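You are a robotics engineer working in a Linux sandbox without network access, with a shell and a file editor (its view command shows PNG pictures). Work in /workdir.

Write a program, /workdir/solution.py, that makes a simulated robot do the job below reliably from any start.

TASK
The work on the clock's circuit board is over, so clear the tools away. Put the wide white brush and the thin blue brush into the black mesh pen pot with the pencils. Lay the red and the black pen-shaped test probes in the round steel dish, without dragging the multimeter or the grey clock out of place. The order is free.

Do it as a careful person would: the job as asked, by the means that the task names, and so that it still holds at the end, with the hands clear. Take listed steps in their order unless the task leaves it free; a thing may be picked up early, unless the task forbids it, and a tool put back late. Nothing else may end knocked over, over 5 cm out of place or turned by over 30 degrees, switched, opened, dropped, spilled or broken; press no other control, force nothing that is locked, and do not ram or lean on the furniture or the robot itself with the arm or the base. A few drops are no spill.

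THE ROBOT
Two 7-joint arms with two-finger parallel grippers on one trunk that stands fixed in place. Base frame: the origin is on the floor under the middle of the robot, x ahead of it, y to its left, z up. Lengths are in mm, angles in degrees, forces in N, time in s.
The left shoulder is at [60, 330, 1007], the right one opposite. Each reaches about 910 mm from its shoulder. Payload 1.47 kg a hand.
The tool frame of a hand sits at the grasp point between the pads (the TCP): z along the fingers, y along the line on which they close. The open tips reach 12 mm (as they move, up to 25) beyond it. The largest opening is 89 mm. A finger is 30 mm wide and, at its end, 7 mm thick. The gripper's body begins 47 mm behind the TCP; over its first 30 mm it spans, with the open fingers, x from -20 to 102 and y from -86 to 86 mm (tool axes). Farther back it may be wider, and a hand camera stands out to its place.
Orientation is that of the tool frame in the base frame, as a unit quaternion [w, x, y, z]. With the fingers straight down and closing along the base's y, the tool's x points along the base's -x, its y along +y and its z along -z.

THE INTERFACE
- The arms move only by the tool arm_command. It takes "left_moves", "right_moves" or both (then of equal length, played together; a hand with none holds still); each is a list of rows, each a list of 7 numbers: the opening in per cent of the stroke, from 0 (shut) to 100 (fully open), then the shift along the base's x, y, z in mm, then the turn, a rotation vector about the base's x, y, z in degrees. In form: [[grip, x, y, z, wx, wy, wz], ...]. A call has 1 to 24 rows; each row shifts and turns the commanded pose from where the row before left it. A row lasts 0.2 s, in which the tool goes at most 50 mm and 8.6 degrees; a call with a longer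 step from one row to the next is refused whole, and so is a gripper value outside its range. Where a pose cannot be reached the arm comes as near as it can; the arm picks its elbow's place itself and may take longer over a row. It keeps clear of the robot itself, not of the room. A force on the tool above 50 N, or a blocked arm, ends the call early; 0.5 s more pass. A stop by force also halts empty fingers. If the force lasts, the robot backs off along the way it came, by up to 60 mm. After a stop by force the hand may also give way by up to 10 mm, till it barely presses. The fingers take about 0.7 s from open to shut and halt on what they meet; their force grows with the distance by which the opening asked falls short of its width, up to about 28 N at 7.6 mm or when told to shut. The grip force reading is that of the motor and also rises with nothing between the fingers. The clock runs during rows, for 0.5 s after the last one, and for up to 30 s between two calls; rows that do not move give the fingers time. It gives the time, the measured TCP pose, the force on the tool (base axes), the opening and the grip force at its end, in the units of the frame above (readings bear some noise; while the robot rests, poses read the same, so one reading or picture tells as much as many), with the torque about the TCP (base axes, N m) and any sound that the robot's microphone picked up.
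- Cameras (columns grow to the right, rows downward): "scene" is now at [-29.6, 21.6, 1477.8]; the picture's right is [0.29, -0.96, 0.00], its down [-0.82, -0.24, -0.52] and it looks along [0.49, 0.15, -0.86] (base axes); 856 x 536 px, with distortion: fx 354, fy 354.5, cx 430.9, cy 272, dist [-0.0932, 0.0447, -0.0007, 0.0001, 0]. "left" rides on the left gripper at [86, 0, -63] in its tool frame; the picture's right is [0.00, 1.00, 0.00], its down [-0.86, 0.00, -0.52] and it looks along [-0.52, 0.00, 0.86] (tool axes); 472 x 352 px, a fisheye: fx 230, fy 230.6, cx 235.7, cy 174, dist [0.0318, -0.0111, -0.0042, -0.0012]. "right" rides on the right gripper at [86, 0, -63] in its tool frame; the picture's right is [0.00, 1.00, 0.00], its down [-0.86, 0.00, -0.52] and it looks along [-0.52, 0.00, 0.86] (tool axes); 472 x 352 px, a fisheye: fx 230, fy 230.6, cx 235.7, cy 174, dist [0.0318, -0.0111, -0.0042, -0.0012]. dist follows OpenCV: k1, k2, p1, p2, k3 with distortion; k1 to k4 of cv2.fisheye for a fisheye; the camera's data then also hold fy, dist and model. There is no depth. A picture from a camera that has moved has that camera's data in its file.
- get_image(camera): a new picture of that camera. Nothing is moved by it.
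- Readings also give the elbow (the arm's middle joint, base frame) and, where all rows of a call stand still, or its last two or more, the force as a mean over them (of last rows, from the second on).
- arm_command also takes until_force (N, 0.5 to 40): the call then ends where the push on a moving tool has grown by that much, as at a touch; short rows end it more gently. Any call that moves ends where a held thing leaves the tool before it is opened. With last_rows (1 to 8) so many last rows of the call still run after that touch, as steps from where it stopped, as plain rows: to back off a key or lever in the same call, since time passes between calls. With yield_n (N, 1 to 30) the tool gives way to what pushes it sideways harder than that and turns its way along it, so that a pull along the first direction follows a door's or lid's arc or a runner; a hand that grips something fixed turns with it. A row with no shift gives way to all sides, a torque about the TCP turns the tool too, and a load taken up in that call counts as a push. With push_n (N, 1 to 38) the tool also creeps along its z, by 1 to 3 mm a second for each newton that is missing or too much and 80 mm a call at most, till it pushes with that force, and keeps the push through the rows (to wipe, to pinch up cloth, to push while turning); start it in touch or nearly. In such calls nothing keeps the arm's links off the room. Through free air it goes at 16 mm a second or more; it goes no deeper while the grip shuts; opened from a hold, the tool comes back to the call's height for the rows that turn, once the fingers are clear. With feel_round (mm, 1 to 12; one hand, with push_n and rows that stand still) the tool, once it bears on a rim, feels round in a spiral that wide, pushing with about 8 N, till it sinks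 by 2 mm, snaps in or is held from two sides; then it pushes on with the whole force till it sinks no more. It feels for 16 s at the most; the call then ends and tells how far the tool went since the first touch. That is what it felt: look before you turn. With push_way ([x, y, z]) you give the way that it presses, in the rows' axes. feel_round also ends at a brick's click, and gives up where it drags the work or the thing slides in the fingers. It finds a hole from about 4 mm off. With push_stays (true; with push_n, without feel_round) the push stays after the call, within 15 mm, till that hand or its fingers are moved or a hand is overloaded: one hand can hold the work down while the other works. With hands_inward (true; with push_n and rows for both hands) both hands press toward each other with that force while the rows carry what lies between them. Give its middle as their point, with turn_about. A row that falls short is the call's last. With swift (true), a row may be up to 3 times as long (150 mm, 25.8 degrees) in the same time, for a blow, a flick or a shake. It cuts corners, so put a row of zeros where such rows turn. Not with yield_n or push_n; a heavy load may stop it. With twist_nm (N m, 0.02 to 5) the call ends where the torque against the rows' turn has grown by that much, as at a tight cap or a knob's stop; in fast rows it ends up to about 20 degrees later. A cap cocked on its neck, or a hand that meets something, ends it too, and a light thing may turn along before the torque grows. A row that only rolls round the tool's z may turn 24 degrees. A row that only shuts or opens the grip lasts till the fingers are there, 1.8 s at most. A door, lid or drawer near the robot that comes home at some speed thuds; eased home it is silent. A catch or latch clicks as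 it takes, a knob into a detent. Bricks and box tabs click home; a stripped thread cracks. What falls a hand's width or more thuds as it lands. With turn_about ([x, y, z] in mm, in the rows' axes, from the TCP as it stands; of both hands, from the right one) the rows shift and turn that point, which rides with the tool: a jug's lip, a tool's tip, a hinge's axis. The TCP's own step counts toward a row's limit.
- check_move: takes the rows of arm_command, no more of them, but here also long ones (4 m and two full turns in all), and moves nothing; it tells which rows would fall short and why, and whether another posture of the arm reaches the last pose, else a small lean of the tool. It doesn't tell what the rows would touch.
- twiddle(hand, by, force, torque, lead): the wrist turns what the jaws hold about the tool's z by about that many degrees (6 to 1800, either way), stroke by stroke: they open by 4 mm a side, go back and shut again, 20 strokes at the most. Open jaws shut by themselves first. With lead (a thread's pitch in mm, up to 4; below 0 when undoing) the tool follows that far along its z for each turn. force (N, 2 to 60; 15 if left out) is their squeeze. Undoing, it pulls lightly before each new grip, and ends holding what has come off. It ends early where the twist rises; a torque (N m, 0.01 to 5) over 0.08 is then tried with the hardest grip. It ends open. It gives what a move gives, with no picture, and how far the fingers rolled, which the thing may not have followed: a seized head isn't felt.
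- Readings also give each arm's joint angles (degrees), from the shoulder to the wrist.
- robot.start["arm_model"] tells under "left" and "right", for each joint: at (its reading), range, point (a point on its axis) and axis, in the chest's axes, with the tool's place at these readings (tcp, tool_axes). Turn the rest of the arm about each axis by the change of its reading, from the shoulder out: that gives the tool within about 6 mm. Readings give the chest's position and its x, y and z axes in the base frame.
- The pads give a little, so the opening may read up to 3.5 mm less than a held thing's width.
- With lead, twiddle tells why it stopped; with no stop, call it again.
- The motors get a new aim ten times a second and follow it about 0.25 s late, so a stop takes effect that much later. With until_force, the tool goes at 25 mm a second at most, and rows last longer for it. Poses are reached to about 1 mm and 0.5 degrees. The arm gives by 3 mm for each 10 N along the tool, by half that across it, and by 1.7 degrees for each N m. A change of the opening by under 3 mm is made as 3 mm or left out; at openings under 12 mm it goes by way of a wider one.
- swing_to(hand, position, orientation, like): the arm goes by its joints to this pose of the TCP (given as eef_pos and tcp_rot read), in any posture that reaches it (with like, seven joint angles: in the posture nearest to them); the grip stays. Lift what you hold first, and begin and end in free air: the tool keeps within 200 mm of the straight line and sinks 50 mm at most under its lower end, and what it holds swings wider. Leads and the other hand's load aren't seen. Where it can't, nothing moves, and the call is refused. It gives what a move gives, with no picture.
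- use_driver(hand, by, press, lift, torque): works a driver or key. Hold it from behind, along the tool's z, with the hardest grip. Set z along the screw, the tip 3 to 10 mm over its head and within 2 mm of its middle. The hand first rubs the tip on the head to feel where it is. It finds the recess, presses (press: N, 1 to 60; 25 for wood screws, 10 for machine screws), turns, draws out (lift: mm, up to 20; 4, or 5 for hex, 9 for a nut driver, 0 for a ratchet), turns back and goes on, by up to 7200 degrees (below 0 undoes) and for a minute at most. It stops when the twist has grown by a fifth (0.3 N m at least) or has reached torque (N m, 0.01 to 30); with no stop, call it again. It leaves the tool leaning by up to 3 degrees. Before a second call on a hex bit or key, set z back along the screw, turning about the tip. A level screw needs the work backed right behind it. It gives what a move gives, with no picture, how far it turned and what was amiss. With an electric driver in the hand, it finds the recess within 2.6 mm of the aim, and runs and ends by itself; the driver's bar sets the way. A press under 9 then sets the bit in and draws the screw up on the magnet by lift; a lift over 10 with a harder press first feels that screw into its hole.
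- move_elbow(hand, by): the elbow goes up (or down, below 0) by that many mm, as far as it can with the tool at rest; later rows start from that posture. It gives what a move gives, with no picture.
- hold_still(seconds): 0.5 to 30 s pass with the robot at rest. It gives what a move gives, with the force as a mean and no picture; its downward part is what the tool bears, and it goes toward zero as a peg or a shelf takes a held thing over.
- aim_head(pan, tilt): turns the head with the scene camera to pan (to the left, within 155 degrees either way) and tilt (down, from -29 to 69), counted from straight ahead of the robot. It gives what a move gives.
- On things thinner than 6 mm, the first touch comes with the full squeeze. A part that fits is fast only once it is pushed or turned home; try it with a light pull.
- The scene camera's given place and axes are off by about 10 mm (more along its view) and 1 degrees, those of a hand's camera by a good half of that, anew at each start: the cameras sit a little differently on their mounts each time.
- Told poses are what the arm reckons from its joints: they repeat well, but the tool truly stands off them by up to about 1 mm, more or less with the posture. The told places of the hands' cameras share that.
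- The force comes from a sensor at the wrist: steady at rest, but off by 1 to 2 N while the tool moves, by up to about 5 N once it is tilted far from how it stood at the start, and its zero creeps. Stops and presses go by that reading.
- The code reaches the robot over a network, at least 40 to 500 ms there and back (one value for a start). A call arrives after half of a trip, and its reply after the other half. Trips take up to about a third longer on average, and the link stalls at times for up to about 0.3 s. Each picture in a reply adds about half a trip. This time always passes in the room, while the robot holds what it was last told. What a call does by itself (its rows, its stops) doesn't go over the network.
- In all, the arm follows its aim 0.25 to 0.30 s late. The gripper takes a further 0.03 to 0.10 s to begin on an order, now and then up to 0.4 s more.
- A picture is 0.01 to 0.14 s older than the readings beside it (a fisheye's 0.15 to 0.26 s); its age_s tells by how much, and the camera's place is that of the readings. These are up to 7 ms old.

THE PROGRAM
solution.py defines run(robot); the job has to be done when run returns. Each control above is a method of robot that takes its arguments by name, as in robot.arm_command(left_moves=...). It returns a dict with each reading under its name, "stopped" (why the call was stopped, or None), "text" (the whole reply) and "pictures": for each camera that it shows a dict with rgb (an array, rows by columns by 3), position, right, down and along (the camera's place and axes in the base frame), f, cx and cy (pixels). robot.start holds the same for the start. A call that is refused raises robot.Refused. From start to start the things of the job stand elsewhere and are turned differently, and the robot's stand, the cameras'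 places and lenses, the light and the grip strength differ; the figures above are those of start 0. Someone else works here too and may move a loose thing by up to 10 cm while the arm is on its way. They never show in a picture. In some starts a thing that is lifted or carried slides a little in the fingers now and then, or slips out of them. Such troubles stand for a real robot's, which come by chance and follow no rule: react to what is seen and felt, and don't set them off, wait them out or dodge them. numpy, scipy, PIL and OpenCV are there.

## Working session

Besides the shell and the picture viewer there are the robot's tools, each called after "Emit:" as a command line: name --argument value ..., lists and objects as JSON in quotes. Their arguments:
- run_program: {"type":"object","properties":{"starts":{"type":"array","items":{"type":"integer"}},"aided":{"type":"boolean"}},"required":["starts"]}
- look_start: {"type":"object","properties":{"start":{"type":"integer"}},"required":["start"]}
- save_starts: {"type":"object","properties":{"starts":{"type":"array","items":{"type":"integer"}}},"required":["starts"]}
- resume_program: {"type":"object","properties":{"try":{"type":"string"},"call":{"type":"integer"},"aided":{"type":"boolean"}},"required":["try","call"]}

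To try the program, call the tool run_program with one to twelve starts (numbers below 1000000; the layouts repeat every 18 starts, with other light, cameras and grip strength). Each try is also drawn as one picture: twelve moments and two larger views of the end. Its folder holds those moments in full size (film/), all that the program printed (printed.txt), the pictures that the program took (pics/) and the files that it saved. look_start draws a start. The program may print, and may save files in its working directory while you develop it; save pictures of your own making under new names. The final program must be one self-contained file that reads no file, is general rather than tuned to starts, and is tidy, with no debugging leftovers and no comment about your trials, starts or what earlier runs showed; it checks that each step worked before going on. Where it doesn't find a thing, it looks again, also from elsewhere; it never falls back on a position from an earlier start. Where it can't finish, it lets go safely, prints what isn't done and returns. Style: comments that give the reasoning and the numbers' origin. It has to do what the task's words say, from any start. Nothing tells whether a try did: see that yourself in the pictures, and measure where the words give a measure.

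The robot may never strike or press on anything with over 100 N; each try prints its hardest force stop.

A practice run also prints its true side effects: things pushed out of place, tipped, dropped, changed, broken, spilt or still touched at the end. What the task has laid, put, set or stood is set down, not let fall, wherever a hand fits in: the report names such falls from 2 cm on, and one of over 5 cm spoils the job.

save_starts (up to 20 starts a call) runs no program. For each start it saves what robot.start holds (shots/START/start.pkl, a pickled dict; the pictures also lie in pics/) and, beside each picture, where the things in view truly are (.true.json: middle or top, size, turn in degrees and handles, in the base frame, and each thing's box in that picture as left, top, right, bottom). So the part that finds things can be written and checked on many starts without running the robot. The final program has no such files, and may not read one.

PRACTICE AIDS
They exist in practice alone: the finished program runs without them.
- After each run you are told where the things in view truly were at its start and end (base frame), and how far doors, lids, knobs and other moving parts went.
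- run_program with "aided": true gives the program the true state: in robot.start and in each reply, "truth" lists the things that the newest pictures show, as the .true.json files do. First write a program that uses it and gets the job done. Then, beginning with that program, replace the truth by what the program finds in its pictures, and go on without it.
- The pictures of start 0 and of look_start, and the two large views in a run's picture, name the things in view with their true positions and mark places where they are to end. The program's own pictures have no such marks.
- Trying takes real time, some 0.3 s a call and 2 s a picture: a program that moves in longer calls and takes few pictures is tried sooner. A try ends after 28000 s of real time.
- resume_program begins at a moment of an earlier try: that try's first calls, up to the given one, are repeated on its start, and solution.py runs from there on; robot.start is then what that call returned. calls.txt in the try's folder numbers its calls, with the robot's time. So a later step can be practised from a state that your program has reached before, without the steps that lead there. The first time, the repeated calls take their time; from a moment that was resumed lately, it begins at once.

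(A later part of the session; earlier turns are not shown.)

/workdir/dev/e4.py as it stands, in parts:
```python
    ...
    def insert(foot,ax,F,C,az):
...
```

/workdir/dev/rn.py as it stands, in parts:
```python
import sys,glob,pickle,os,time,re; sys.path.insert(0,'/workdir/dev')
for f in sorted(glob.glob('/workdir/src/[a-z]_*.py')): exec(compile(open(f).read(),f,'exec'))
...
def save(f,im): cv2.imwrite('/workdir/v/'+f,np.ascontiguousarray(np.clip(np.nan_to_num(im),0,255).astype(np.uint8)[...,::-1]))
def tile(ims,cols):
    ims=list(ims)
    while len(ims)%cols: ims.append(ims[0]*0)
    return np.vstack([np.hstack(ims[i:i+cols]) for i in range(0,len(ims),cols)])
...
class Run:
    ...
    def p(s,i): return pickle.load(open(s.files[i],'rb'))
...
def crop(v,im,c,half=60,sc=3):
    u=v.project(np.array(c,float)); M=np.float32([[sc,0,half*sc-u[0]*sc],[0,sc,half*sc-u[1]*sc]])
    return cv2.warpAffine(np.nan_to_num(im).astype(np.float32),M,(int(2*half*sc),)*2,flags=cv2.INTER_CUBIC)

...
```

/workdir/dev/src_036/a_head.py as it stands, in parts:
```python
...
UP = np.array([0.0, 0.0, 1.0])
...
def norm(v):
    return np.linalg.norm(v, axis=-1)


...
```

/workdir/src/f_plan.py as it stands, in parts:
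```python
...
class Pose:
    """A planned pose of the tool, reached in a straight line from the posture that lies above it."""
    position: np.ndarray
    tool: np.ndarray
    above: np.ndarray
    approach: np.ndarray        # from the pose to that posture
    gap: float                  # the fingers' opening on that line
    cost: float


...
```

Emit:
run_program --starts '[140,141,142,143,146,152]'

```text
start 140: the program ran to its end; ended at 502 s after 261 calls; force stops 0; side effects: none; picture: runs/038_start140/film.png
truly, at the start (base frame, mm): flat brush middle [579.0, 156.0, 774.0], turned 171.0 degrees; pen pot middle [623.0, -95.0, 802.0], turned 140.0 degrees; fine brush middle [455.0, -115.0, 756.0], turned 79.0 degrees; test probe middle [557.0, 321.0, 759.0], turned -88.0 degrees; steel parts dish middle [530.0, 510.0, 774.0], turned -90.0 degrees; test probe middle [717.0, 597.0, 758.0], turned 95.0 degrees; multimeter middle [467.0, 276.0, 766.0], turned 15.0 degrees; alarm clock middle [605.0, 246.0, 772.0], turned -95.0 degrees; range dial middle [468.0, 272.0, 783.0], turned to 135.0 degrees (shut 0.0, open 270.0); test lead plug middle [485.0, 241.0, 787.0], turned 15.0 degrees; test lead plug middle [489.0, 228.0, 787.0], turned 15.0 degrees; test lead middle [576.0, 373.0, 763.0]; short pencil middle [611.0, -91.0, 823.0], turned 140.0 degrees; ribbon cable middle [567.0, 246.0, 777.0], its own corners [[564.0, 254.0, 762.0], [564.0, 237.0, 762.0], [577.0, 237.0, 788.0], [578.0, 254.0, 788.0]], 53% lying open; test lead middle [425.0, 369.0, 691.0]; short pencil middle [635.0, -100.0, 823.0], turned 140.0 degrees
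truly, at the end (base frame, mm): flat brush middle [610.0, -114.0, 846.0], turned -132.0 degrees; pen pot middle [623.0, -95.0, 802.0], turned 140.0 degrees; fine brush middle [631.0, -110.0, 827.0], turned -28.0 degrees; test probe middle [535.0, 494.0, 780.0], turned 11.0 degrees; steel parts dish middle [530.0, 510.0, 774.0], turned -90.0 degrees; test probe middle [526.0, 522.0, 779.0], turned 16.0 degrees; multimeter middle [467.0, 276.0, 766.0], turned 15.0 degrees; alarm clock middle [605.0, 246.0, 772.0], turned -95.0 degrees; test lead middle [529.0, 421.0, 785.0]; range dial middle [468.0, 272.0, 783.0], turned to 135.0 degrees (shut 0.0, open 270.0); test lead plug middle [485.0, 241.0, 787.0], turned 15.0 degrees; test lead plug middle [489.0, 228.0, 787.0], turned 15.0 degrees; plastic jug middle [634.0, -363.0, 818.0], turned -10.0 degrees; ribbon cable middle [567.0, 246.0, 777.0], its own corners [[564.0, 254.0, 762.0], [564.0, 237.0, 762.0], [577.0, 237.0, 788.0], [578.0, 254.0, 788.0]], 53% lying open; clock circuit board middle [549.0, 239.0, 757.0], turned -90.0 degrees; near battery spring middle [589.0, 203.0, 784.0], slid to -0.0 (shut 0.0, open 3.0)
truly, parts that move: range dial turns from 0 (shut) to 270 (open) degrees: 135 at the start, 135 to 135 on the way, 135 at the end; menu mouse button slides from 0 (shut) to 1 (open) mm: -0 at the start, -0 to -0 on the way, -0 at the end; keypad enter key slides from 0 (shut) to 4 (open) mm: -0 at the start, -0 to -0 on the way, -0 at the end; keypad period key slides from 0 (shut) to 4 (open) mm: -0 at the start, -0 to -0 on the way, -0 at the end; main mouse button slides from 0 (shut) to 1 (open) mm: -0 at the start, -0 to -0 on the way, -0 at the end; keypad three key slides from 0 (shut) to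 4 (open) mm: -0 at the start, -0 to -0 on the way, -0 at the end; scroll wheel turns from 0 (shut) to 360 (open) degrees: -0 at the start, -0 to -0 on the way, -0 at the end; keypad plus key slides from 0 (shut) to 4 (open) mm: -0 at the start, -0 to -0 on the way, -0 at the end

start 141: the program ran to its end; ended at 520 s after 259 calls; force stops 0; side effects: none; picture: runs/038_start141/film.png
truly, at the start (base frame, mm): flat brush middle [579.0, 106.0, 774.0], turned 171.0 degrees; pen pot middle [486.0, -175.0, 802.0], turned -73.0 degrees; fine brush middle [538.0, -77.0, 756.0], turned 178.0 degrees; test probe middle [557.0, 271.0, 759.0], turned -88.0 degrees; steel parts dish middle [530.0, 460.0, 774.0], turned -90.0 degrees; test probe middle [735.0, 510.0, 758.0], turned -61.0 degrees; multimeter middle [434.0, 269.0, 766.0], turned 178.0 degrees; alarm clock middle [605.0, 196.0, 772.0], turned -95.0 degrees; test lead plug middle [427.0, 307.0, 787.0], turned 178.0 degrees; test lead plug middle [428.0, 321.0, 787.0], turned 178.0 degrees; range dial middle [434.0, 273.0, 783.0], turned to 135.0 degrees (shut 0.0, open 270.0); short pencil middle [478.0, -165.0, 823.0], turned -73.0 degrees; short pencil middle [494.0, -185.0, 823.0], turned -73.0 degrees; ribbon cable middle [567.0, 196.0, 777.0], its own corners [[564.0, 204.0, 762.0], [564.0, 187.0, 762.0], [577.0, 187.0, 788.0], [578.0, 204.0, 788.0]], 53% lying open; computer mouse middle [547.0, 11.0, 773.0], turned -91.0 degrees; menu mouse button middle [585.0, -6.0, 775.0], slid to -0.0 (shut 0.0, open 1.0)
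truly, at the end (base frame, mm): flat brush middle [470.0, -191.0, 846.0], turned -52.0 degrees; pen pot middle [486.0, -175.0, 802.0], turned -73.0 degrees; fine brush middle [465.0, -170.0, 831.0], turned 152.0 degrees; test probe middle [538.0, 450.0, 776.0], turned 15.0 degrees; steel parts dish middle [530.0, 460.0, 774.0], turned -90.0 degrees; test probe middle [527.0, 477.0, 777.0], turned 15.0 degrees; multimeter middle [434.0, 269.0, 766.0], turned 178.0 degrees; alarm clock middle [605.0, 196.0, 772.0], turned -95.0 degrees; test lead plug middle [428.0, 321.0, 787.0], turned 178.0 degrees; test lead plug middle [427.0, 307.0, 787.0], turned 178.0 degrees; range dial middle [434.0, 273.0, 783.0], turned to 135.0 degrees (shut 0.0, open 270.0); short pencil middle [496.0, -184.0, 823.0], turned -81.0 degrees; short pencil middle [483.0, -165.0, 821.0], turned -67.0 degrees; test lead middle [525.0, 406.0, 768.0]; test lead middle [415.0, 370.0, 696.0]; plastic jug middle [634.0, -413.0, 818.0], turned -10.0 degrees
truly, parts that move: range dial turns from 0 (shut) to 270 (open) degrees: 135 at the start, 135 to 135 on the way, 135 at the end; menu mouse button slides from 0 (shut) to 1 (open) mm: -0 at the start, -0 to -0 on the way, -0 at the end; keypad enter key slides from 0 (shut) to 4 (open) mm: -0 at the start, -0 to -0 on the way, -0 at the end; main mouse button slides from 0 (shut) to 1 (open) mm: -0 at the start, -0 to -0 on the way, -0 at the end; keypad period key slides from 0 (shut) to 4 (open) mm: -0 at the start, -0 to -0 on the way, -0 at the end; keypad three key slides from 0 (shut) to 4 (open) mm: -0 at the start, -0 to -0 on the way, -0 at the end; scroll wheel turns from 0 (shut) to 360 (open) degrees: -0 at the start, -0 to -0 on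 the way, -0 at the end; keypad plus key slides from 0 (shut) to 4 (open) mm: -0 at the start, -0 to -0 on the way, -0 at the end

start 142: the program ran to its end; ended at 612 s after 293 calls; force stops 0; side effects: none; picture: runs/038_start142/film.png
truly, at the start (base frame, mm): flat brush middle [629.0, 106.0, 774.0], turned 171.0 degrees; pen pot middle [585.0, -133.0, 802.0], turned 60.0 degrees; fine brush middle [480.0, -176.0, 756.0], turned -87.0 degrees; test probe middle [607.0, 271.0, 759.0], turned -88.0 degrees; steel parts dish middle [580.0, 460.0, 774.0], turned -90.0 degrees; test probe middle [656.0, 350.0, 759.0], turned -89.0 degrees; multimeter middle [511.0, 303.0, 766.0], turned 16.0 degrees; alarm clock middle [655.0, 196.0, 772.0], turned -95.0 degrees; short pencil middle [587.0, -120.0, 823.0], turned 60.0 degrees; short pencil middle [583.0, -146.0, 823.0], turned 60.0 degrees; range dial middle [512.0, 299.0, 783.0], turned to 135.0 degrees (shut 0.0, open 270.0); test lead plug middle [530.0, 269.0, 787.0], turned 16.0 degrees; test lead plug middle [534.0, 255.0, 787.0], turned 16.0 degrees; computer mouse middle [597.0, 11.0, 773.0], turned -91.0 degrees; menu mouse button middle [635.0, -6.0, 775.0], slid to -0.0 (shut 0.0, open 1.0); main mouse button middle [636.0, 26.0, 775.0], slid to -0.0 (shut 0.0, open 1.0)
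truly, at the end (base frame, mm): flat brush middle [585.0, -118.0, 836.0], turned 51.0 degrees; pen pot middle [585.0, -133.0, 802.0], turned 60.0 degrees; fine brush middle [588.0, -117.0, 827.0], turned 60.0 degrees; test probe middle [584.0, 446.0, 776.0], turned 15.0 degrees; steel parts dish middle [580.0, 460.0, 774.0], turned -90.0 degrees; test probe middle [573.0, 475.0, 780.0], turned 18.0 degrees; multimeter middle [511.0, 303.0, 766.0], turned 16.0 degrees; alarm clock middle [655.0, 196.0, 772.0], turned -95.0 degrees; range dial middle [512.0, 299.0, 783.0], turned to 135.0 degrees (shut 0.0, open 270.0); test lead plug middle [530.0, 269.0, 787.0], turned 16.0 degrees; test lead plug middle [534.0, 255.0, 787.0], turned 16.0 degrees; test lead middle [486.0, 271.0, 732.0]; short pencil middle [585.0, -147.0, 823.0], turned 58.0 degrees; short pencil middle [592.0, -122.0, 822.0], turned 68.0 degrees; travel adaptor middle [499.0, 686.0, 798.0], turned -90.0 degrees; plastic jug middle [684.0, -413.0, 818.0], turned -10.0 degrees
truly, parts that move: range dial turns from 0 (shut) to 270 (open) degrees: 135 at the start, 135 to 135 on the way, 135 at the end; menu mouse button slides from 0 (shut) to 1 (open) mm: -0 at the start, -0 to -0 on the way, -0 at the end; main mouse button slides from 0 (shut) to 1 (open) mm: -0 at the start, -0 to -0 on the way, -0 at the end; keypad enter key slides from 0 (shut) to 4 (open) mm: -0 at the start, -0 to -0 on the way, -0 at the end; keypad period key slides from 0 (shut) to 4 (open) mm: -0 at the start, -0 to -0 on the way, -0 at the end; keypad zero key slides from 0 (shut) to 4 (open) mm: -0 at the start, -0 to -0 on the way, -0 at the end; scroll wheel turns from 0 (shut) to 360 (open) degrees: -0 at the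 start, -0 to -0 on the way, -0 at the end; keypad plus key slides from 0 (shut) to 4 (open) mm: -0 at the start, -0 to -0 on the way, -0 at the end

start 143: the program ran to its end; ended at 782 s after 376 calls; force stops 0; side effects: none; picture: runs/038_start143/film.png
truly, at the start (base frame, mm): flat brush middle [629.0, 106.0, 774.0], turned 171.0 degrees; pen pot middle [600.0, -217.0, 802.0], turned -143.0 degrees; fine brush middle [506.0, -189.0, 756.0], turned -81.0 degrees; test probe middle [607.0, 271.0, 759.0], turned -88.0 degrees; steel parts dish middle [580.0, 460.0, 774.0], turned -90.0 degrees; test probe middle [656.0, 350.0, 759.0], turned -89.0 degrees; multimeter middle [531.0, 279.0, 766.0], turned -5.0 degrees; alarm clock middle [655.0, 196.0, 772.0], turned -95.0 degrees; test lead plug middle [535.0, 226.0, 787.0], turned -5.0 degrees; test lead plug middle [536.0, 240.0, 787.0], turned -5.0 degrees; range dial middle [531.0, 275.0, 783.0], turned to 135.0 degrees (shut 0.0, open 270.0); test lead middle [509.0, 245.0, 734.0]; short pencil middle [607.0, -206.0, 823.0], turned -143.0 degrees; short pencil middle [593.0, -228.0, 823.0], turned -143.0 degrees; ribbon cable middle [617.0, 196.0, 777.0], its own corners [[614.0, 204.0, 762.0], [614.0, 187.0, 762.0], [627.0, 187.0, 788.0], [628.0, 204.0, 788.0]], 53% lying open; clock circuit board middle [599.0, 189.0, 757.0], turned -90.0 degrees
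truly, at the end (base frame, mm): flat brush middle [606.0, -203.0, 836.0], turned 27.0 degrees; pen pot middle [600.0, -217.0, 802.0], turned -143.0 degrees; test probe middle [587.0, 450.0, 776.0], turned 27.0 degrees; steel parts dish middle [580.0, 460.0, 774.0], turned -90.0 degrees; test probe middle [581.0, 473.0, 773.0], turned 27.0 degrees; multimeter middle [531.0, 279.0, 766.0], turned -5.0 degrees; alarm clock middle [655.0, 196.0, 772.0], turned -95.0 degrees; range dial middle [531.0, 275.0, 783.0], turned to 135.0 degrees (shut 0.0, open 270.0); short pencil middle [595.0, -229.0, 823.0], turned -148.0 degrees; test lead plug middle [536.0, 240.0, 787.0], turned -5.0 degrees; short pencil middle [610.0, -210.0, 822.0], turned -132.0 degrees; test lead plug middle [535.0, 226.0, 787.0], turned -5.0 degrees; test lead middle [487.0, 250.0, 742.0]; travel adaptor middle [499.0, 686.0, 798.0], turned -90.0 degrees; test lead middle [456.0, 332.0, 667.0]; phone charger middle [547.0, 689.0, 818.0], turned -90.0 degrees
truly, parts that move: range dial turns from 0 (shut) to 270 (open) degrees: 135 at the start, 135 to 135 on the way, 135 at the end; menu mouse button slides from 0 (shut) to 1 (open) mm: -0 at the start, -0 to -0 on the way, -0 at the end; main mouse button slides from 0 (shut) to 1 (open) mm: -0 at the start, -0 to -0 on the way, -0 at the end; keypad enter key slides from 0 (shut) to 4 (open) mm: -0 at the start, -0 to -0 on the way, -0 at the end; keypad period key slides from 0 (shut) to 4 (open) mm: -0 at the start, -0 to -0 on the way, -0 at the end; keypad three key slides from 0 (shut) to 4 (open) mm: -0 at the start, -0 to -0 on the way, -0 at the end; scroll wheel turns from 0 (shut) to 360 (open) degrees: -0 at the start, -0 to -0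 on the way, -0 at the end; keypad plus key slides from 0 (shut) to 4 (open) mm: -0 at the start, -0 to -0 on the way, -0 at the end
782 Not done: the blue brush is not in the pot.

start 146: the program ran to its end; ended at 574 s after 300 calls; force stops 0; side effects: none; picture: runs/038_start146/film.png
truly, at the start (base frame, mm): flat brush middle [579.0, 106.0, 774.0], turned 171.0 degrees; pen pot middle [521.0, -211.0, 802.0], turned -20.0 degrees; fine brush middle [629.0, -206.0, 756.0], turned -99.0 degrees; test probe middle [557.0, 271.0, 759.0], turned -88.0 degrees; steel parts dish middle [530.0, 460.0, 774.0], turned -90.0 degrees; test probe middle [673.0, 510.0, 759.0], turned -69.0 degrees; multimeter middle [443.0, 220.0, 766.0], turned 7.0 degrees; alarm clock middle [605.0, 196.0, 772.0], turned -95.0 degrees; range dial middle [444.0, 216.0, 783.0], turned to 135.0 degrees (shut 0.0, open 270.0); short pencil middle [508.0, -211.0, 823.0], turned -20.0 degrees; test lead middle [514.0, 299.0, 760.0]; test lead plug middle [456.0, 183.0, 787.0], turned 7.0 degrees; short pencil middle [534.0, -211.0, 823.0], turned -20.0 degrees; test lead plug middle [457.0, 169.0, 787.0], turned 7.0 degrees; computer mouse middle [547.0, 11.0, 773.0], turned -91.0 degrees; menu mouse button middle [585.0, -6.0, 775.0], slid to -0.0 (shut 0.0, open 1.0)
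truly, at the end (base frame, mm): flat brush middle [530.0, -238.0, 846.0], turned -55.0 degrees; pen pot middle [521.0, -211.0, 802.0], turned -20.0 degrees; fine brush middle [531.0, -181.0, 840.0], turned 91.0 degrees; test probe middle [529.0, 446.0, 781.0], turned 16.0 degrees; steel parts dish middle [530.0, 460.0, 774.0], turned -90.0 degrees; test probe middle [514.0, 469.0, 782.0], turned 15.0 degrees; multimeter middle [443.0, 220.0, 766.0], turned 7.0 degrees; alarm clock middle [605.0, 196.0, 772.0], turned -95.0 degrees; short pencil middle [508.0, -211.0, 823.0], turned -20.0 degrees; short pencil middle [534.0, -211.0, 823.0], turned -20.0 degrees; test lead middle [491.0, 345.0, 772.0]; range dial middle [444.0, 216.0, 783.0], turned to 135.0 degrees (shut 0.0, open 270.0); test lead plug middle [456.0, 183.0, 787.0], turned 7.0 degrees; test lead plug middle [457.0, 169.0, 787.0], turned 7.0 degrees; plastic jug middle [634.0, -413.0, 818.0], turned -10.0 degrees; computer power button middle [705.0, -553.0, 1121.0], slid to -0.0 (shut 0.0, open 2.0)
truly, parts that move: range dial turns from 0 (shut) to 270 (open) degrees: 135 at the start, 135 to 135 on the way, 135 at the end; menu mouse button slides from 0 (shut) to 1 (open) mm: -0 at the start, -0 to -0 on the way, -0 at the end; keypad enter key slides from 0 (shut) to 4 (open) mm: -0 at the start, -0 to -0 on the way, -0 at the end; main mouse button slides from 0 (shut) to 1 (open) mm: -0 at the start, -0 to -0 on the way, -0 at the end; keypad period key slides from 0 (shut) to 4 (open) mm: -0 at the start, -0 to -0 on the way, -0 at the end; keypad three key slides from 0 (shut) to 4 (open) mm: -0 at the start, -0 to -0 on the way, -0 at the end; scroll wheel turns from 0 (shut) to 360 (open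) degrees: -0 at the start, -0 to -0 on the way, -0 at the end; keypad plus key slides from 0 (shut) to 4 (open) mm: -0 at the start, -0 to -0 on the way, -0 at the end

start 152: the program ran to its end; ended at 552 s after 261 calls; force stops 0; side effects: none; picture: runs/038_start152/film.png
truly, at the start (base frame, mm): flat brush middle [629.0, 107.0, 774.0], turned 171.0 degrees; pen pot middle [535.0, -195.0, 802.0], turned -12.0 degrees; fine brush middle [467.0, -143.0, 756.0], turned 89.0 degrees; test probe middle [607.0, 271.0, 759.0], turned -88.0 degrees; steel parts dish middle [580.0, 460.0, 774.0], turned -90.0 degrees; test probe middle [744.0, 453.0, 758.0], turned -179.0 degrees; multimeter middle [510.0, 299.0, 766.0], turned -50.0 degrees; alarm clock middle [655.0, 196.0, 772.0], turned -95.0 degrees; short pencil middle [522.0, -197.0, 823.0], turned -12.0 degrees; short pencil middle [548.0, -193.0, 823.0], turned -12.0 degrees; computer mouse middle [597.0, 11.0, 773.0], turned -91.0 degrees; menu mouse button middle [635.0, -6.0, 775.0], slid to -0.0 (shut 0.0, open 1.0); main mouse button middle [636.0, 26.0, 775.0], slid to -0.0 (shut 0.0, open 1.0); test lead plug middle [476.0, 259.0, 787.0], turned -50.0 degrees; test lead plug middle [486.0, 268.0, 787.0], turned -50.0 degrees; range dial middle [507.0, 296.0, 783.0], turned to 135.0 degrees (shut 0.0, open 270.0)
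truly, at the end (base frame, mm): flat brush middle [518.0, -200.0, 835.0], turned 155.0 degrees; pen pot middle [536.0, -195.0, 802.0], turned -12.0 degrees; fine brush middle [534.0, -223.0, 833.0], turned -156.0 degrees; test probe middle [592.0, 440.0, 781.0], turned 34.0 degrees; steel parts dish middle [580.0, 460.0, 774.0], turned -90.0 degrees; test probe middle [572.0, 474.0, 776.0], turned 46.0 degrees; multimeter middle [510.0, 299.0, 766.0], turned -50.0 degrees; alarm clock middle [655.0, 196.0, 772.0], turned -95.0 degrees; short pencil middle [524.0, -192.0, 821.0], turned 9.0 degrees; test lead plug middle [486.0, 268.0, 787.0], turned -50.0 degrees; test lead plug middle [476.0, 259.0, 787.0], turned -50.0 degrees; range dial middle [507.0, 296.0, 783.0], turned to 135.0 degrees (shut 0.0, open 270.0); short pencil middle [549.0, -191.0, 823.0], turned -20.0 degrees; test lead middle [507.0, 336.0, 753.0]; test lead middle [567.0, 377.0, 765.0]; travel adaptor middle [499.0, 686.0, 798.0], turned -90.0 degrees
truly, parts that move: menu mouse button slides from 0 (shut) to 1 (open) mm: -0 at the start, -0 to -0 on the way, -0 at the end; main mouse button slides from 0 (shut) to 1 (open) mm: -0 at the start, -0 to -0 on the way, -0 at the end; range dial turns from 0 (shut) to 270 (open) degrees: 135 at the start, 135 to 135 on the way, 135 at the end; keypad enter key slides from 0 (shut) to 4 (open) mm: -0 at the start, -0 to -0 on the way, -0 at the end; keypad period key slides from 0 (shut) to 4 (open) mm: -0 at the start, -0 to -0 on the way, -0 at the end; keypad three key slides from 0 (shut) to 4 (open) mm: -0 at the start, -0 to -0 on the way, -0 at the end; scroll wheel turns from 0 (shut) to 360 (open) degrees: -0 at the start, -0 to -0 on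 the way, -0 at the end; keypad plus key slides from 0 (shut) to 4 (open) mm: -0 at the start, -0 to -0 on the way, -0 at the end
```

```bash
cd /workdir; awk '$1>290' runs/038_start143/log.txt | grep -E "find_stick|lower|see_in|PRINT|choose" | sed -E 's/ \([0-9]+s\)$//; s/ +/ /g; s/\[ /[/g; s/ q \[[^]]*\]//' | cut -c1-150; cat > /tmp/a.py <<'E'
import sys; sys.path.insert(0,'/workdir/dev')
from rn import *
R=Run('038_start143'); pot=np.array([600,-217,753.])
T={int(m.group(2)):int(m.group(1)) for m in re.finditer(r'(\d+) look p(\d+)',R.log)}
t0=int(re.findall(r'(\d+) lower True.*white',R.log)[-1])
idx=[i for i in T if T[i]>t0 and 'right' in R.files[i]][:9]
prev=[i for i in T if T[i]<t0-90 and 'right' in R.files[i] and norm(R.p(i)['position'][:2]-pot[:2])<190][-3:]
ims=[]
for i in prev+idx:
    v=R.v(i); im=crop(v,255*(v.rgb/255)**0.75,pot+UP*70,half=85,sc=2.0); cv2.putText(im,'%d t%d'%(i,T[i]),(4,18),0,.6,(255,255,0),2); ims.append(im)
save('a.png',tile(ims,4))
E
python /tmp/a.py
```

```text
 308 find_stick blue brush [506.2 -187.6 755.4] [16 -99 0] sc 0.88 home False
 308 choose_grip right pot NONE
 308 choose_grip right mat grip 60 gap 12 s -19 [503.1 -169. 777.4] z [0. 0. -100.] x [-16. 99. 0.]
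 348 lower True cost 45 z [0. -0. -100.] x [-87. 50. -0.] off [0.9 -0.4 0.1] blue brush [640.8 -100.4 755.4] [87 -50 0] sc 0.00
 374 find_stick blue brush [640.3 -101.1 755.4] [87 -49 0] sc 0.91 home False
 374 choose_grip right pot grip 62 gap 12 s 42 [676.8 -121.8 777.4] z [0. 0. -100.] x [87. -49. 0.]
 419 see_in_hand [-43.6 -0. 23. ] [100. 0. -0.] world blue brush [590.1 -175.9 985.8] [-2 8 100] sc 0.00
 434 lower True cost 26 z [94. -34. -1.] x [6. 13. 99.] off [0.9 -0.6 -0.2] blue brush [587.6 -191.7 839.3] [6 13 99] sc 0.00
 464 find_stick blue brush [607.1 -200.1 826.3] [46 33 82] sc 0.63 home True
 483 find_stick white brush [629.9 108.2 774.6] [-97 15 -21] sc 0.74 home False
 483 choose_grip right pot grip 35 gap 39 s 48 [580.4 116. 779.9] z [20. -3. -98.] x [-97. 15. -21.]
 536 see_in_hand [-46.5 0. 15.3] [100. -0. 0.] world white brush [586.9 -194.7 990.6] [0 1 100] sc 0.00
 551 lower True cost 78 z [94. -34. 1.] x [-1. 1. 100.] off [-0.5 -0.3 -0.6] white brush [585.7 -196.5 844.7] [0 1 100] sc 0.00
 581 find_stick None blue brush
 605 find_stick None blue brush
 605 find_stick None blue brush
 627 find_stick None blue brush
 649 find_stick None blue brush
 667 find_stick None blue brush
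 692 find_stick None blue brush
 711 find_stick None blue brush
 734 find_stick None blue brush
 752 find_stick None blue brush
 773 find_stick white brush [604.5 -202.5 831.1] [47 20 86] sc 0.39 home True
 782 PRINT Not done: the blue brush is not in the pot.
```

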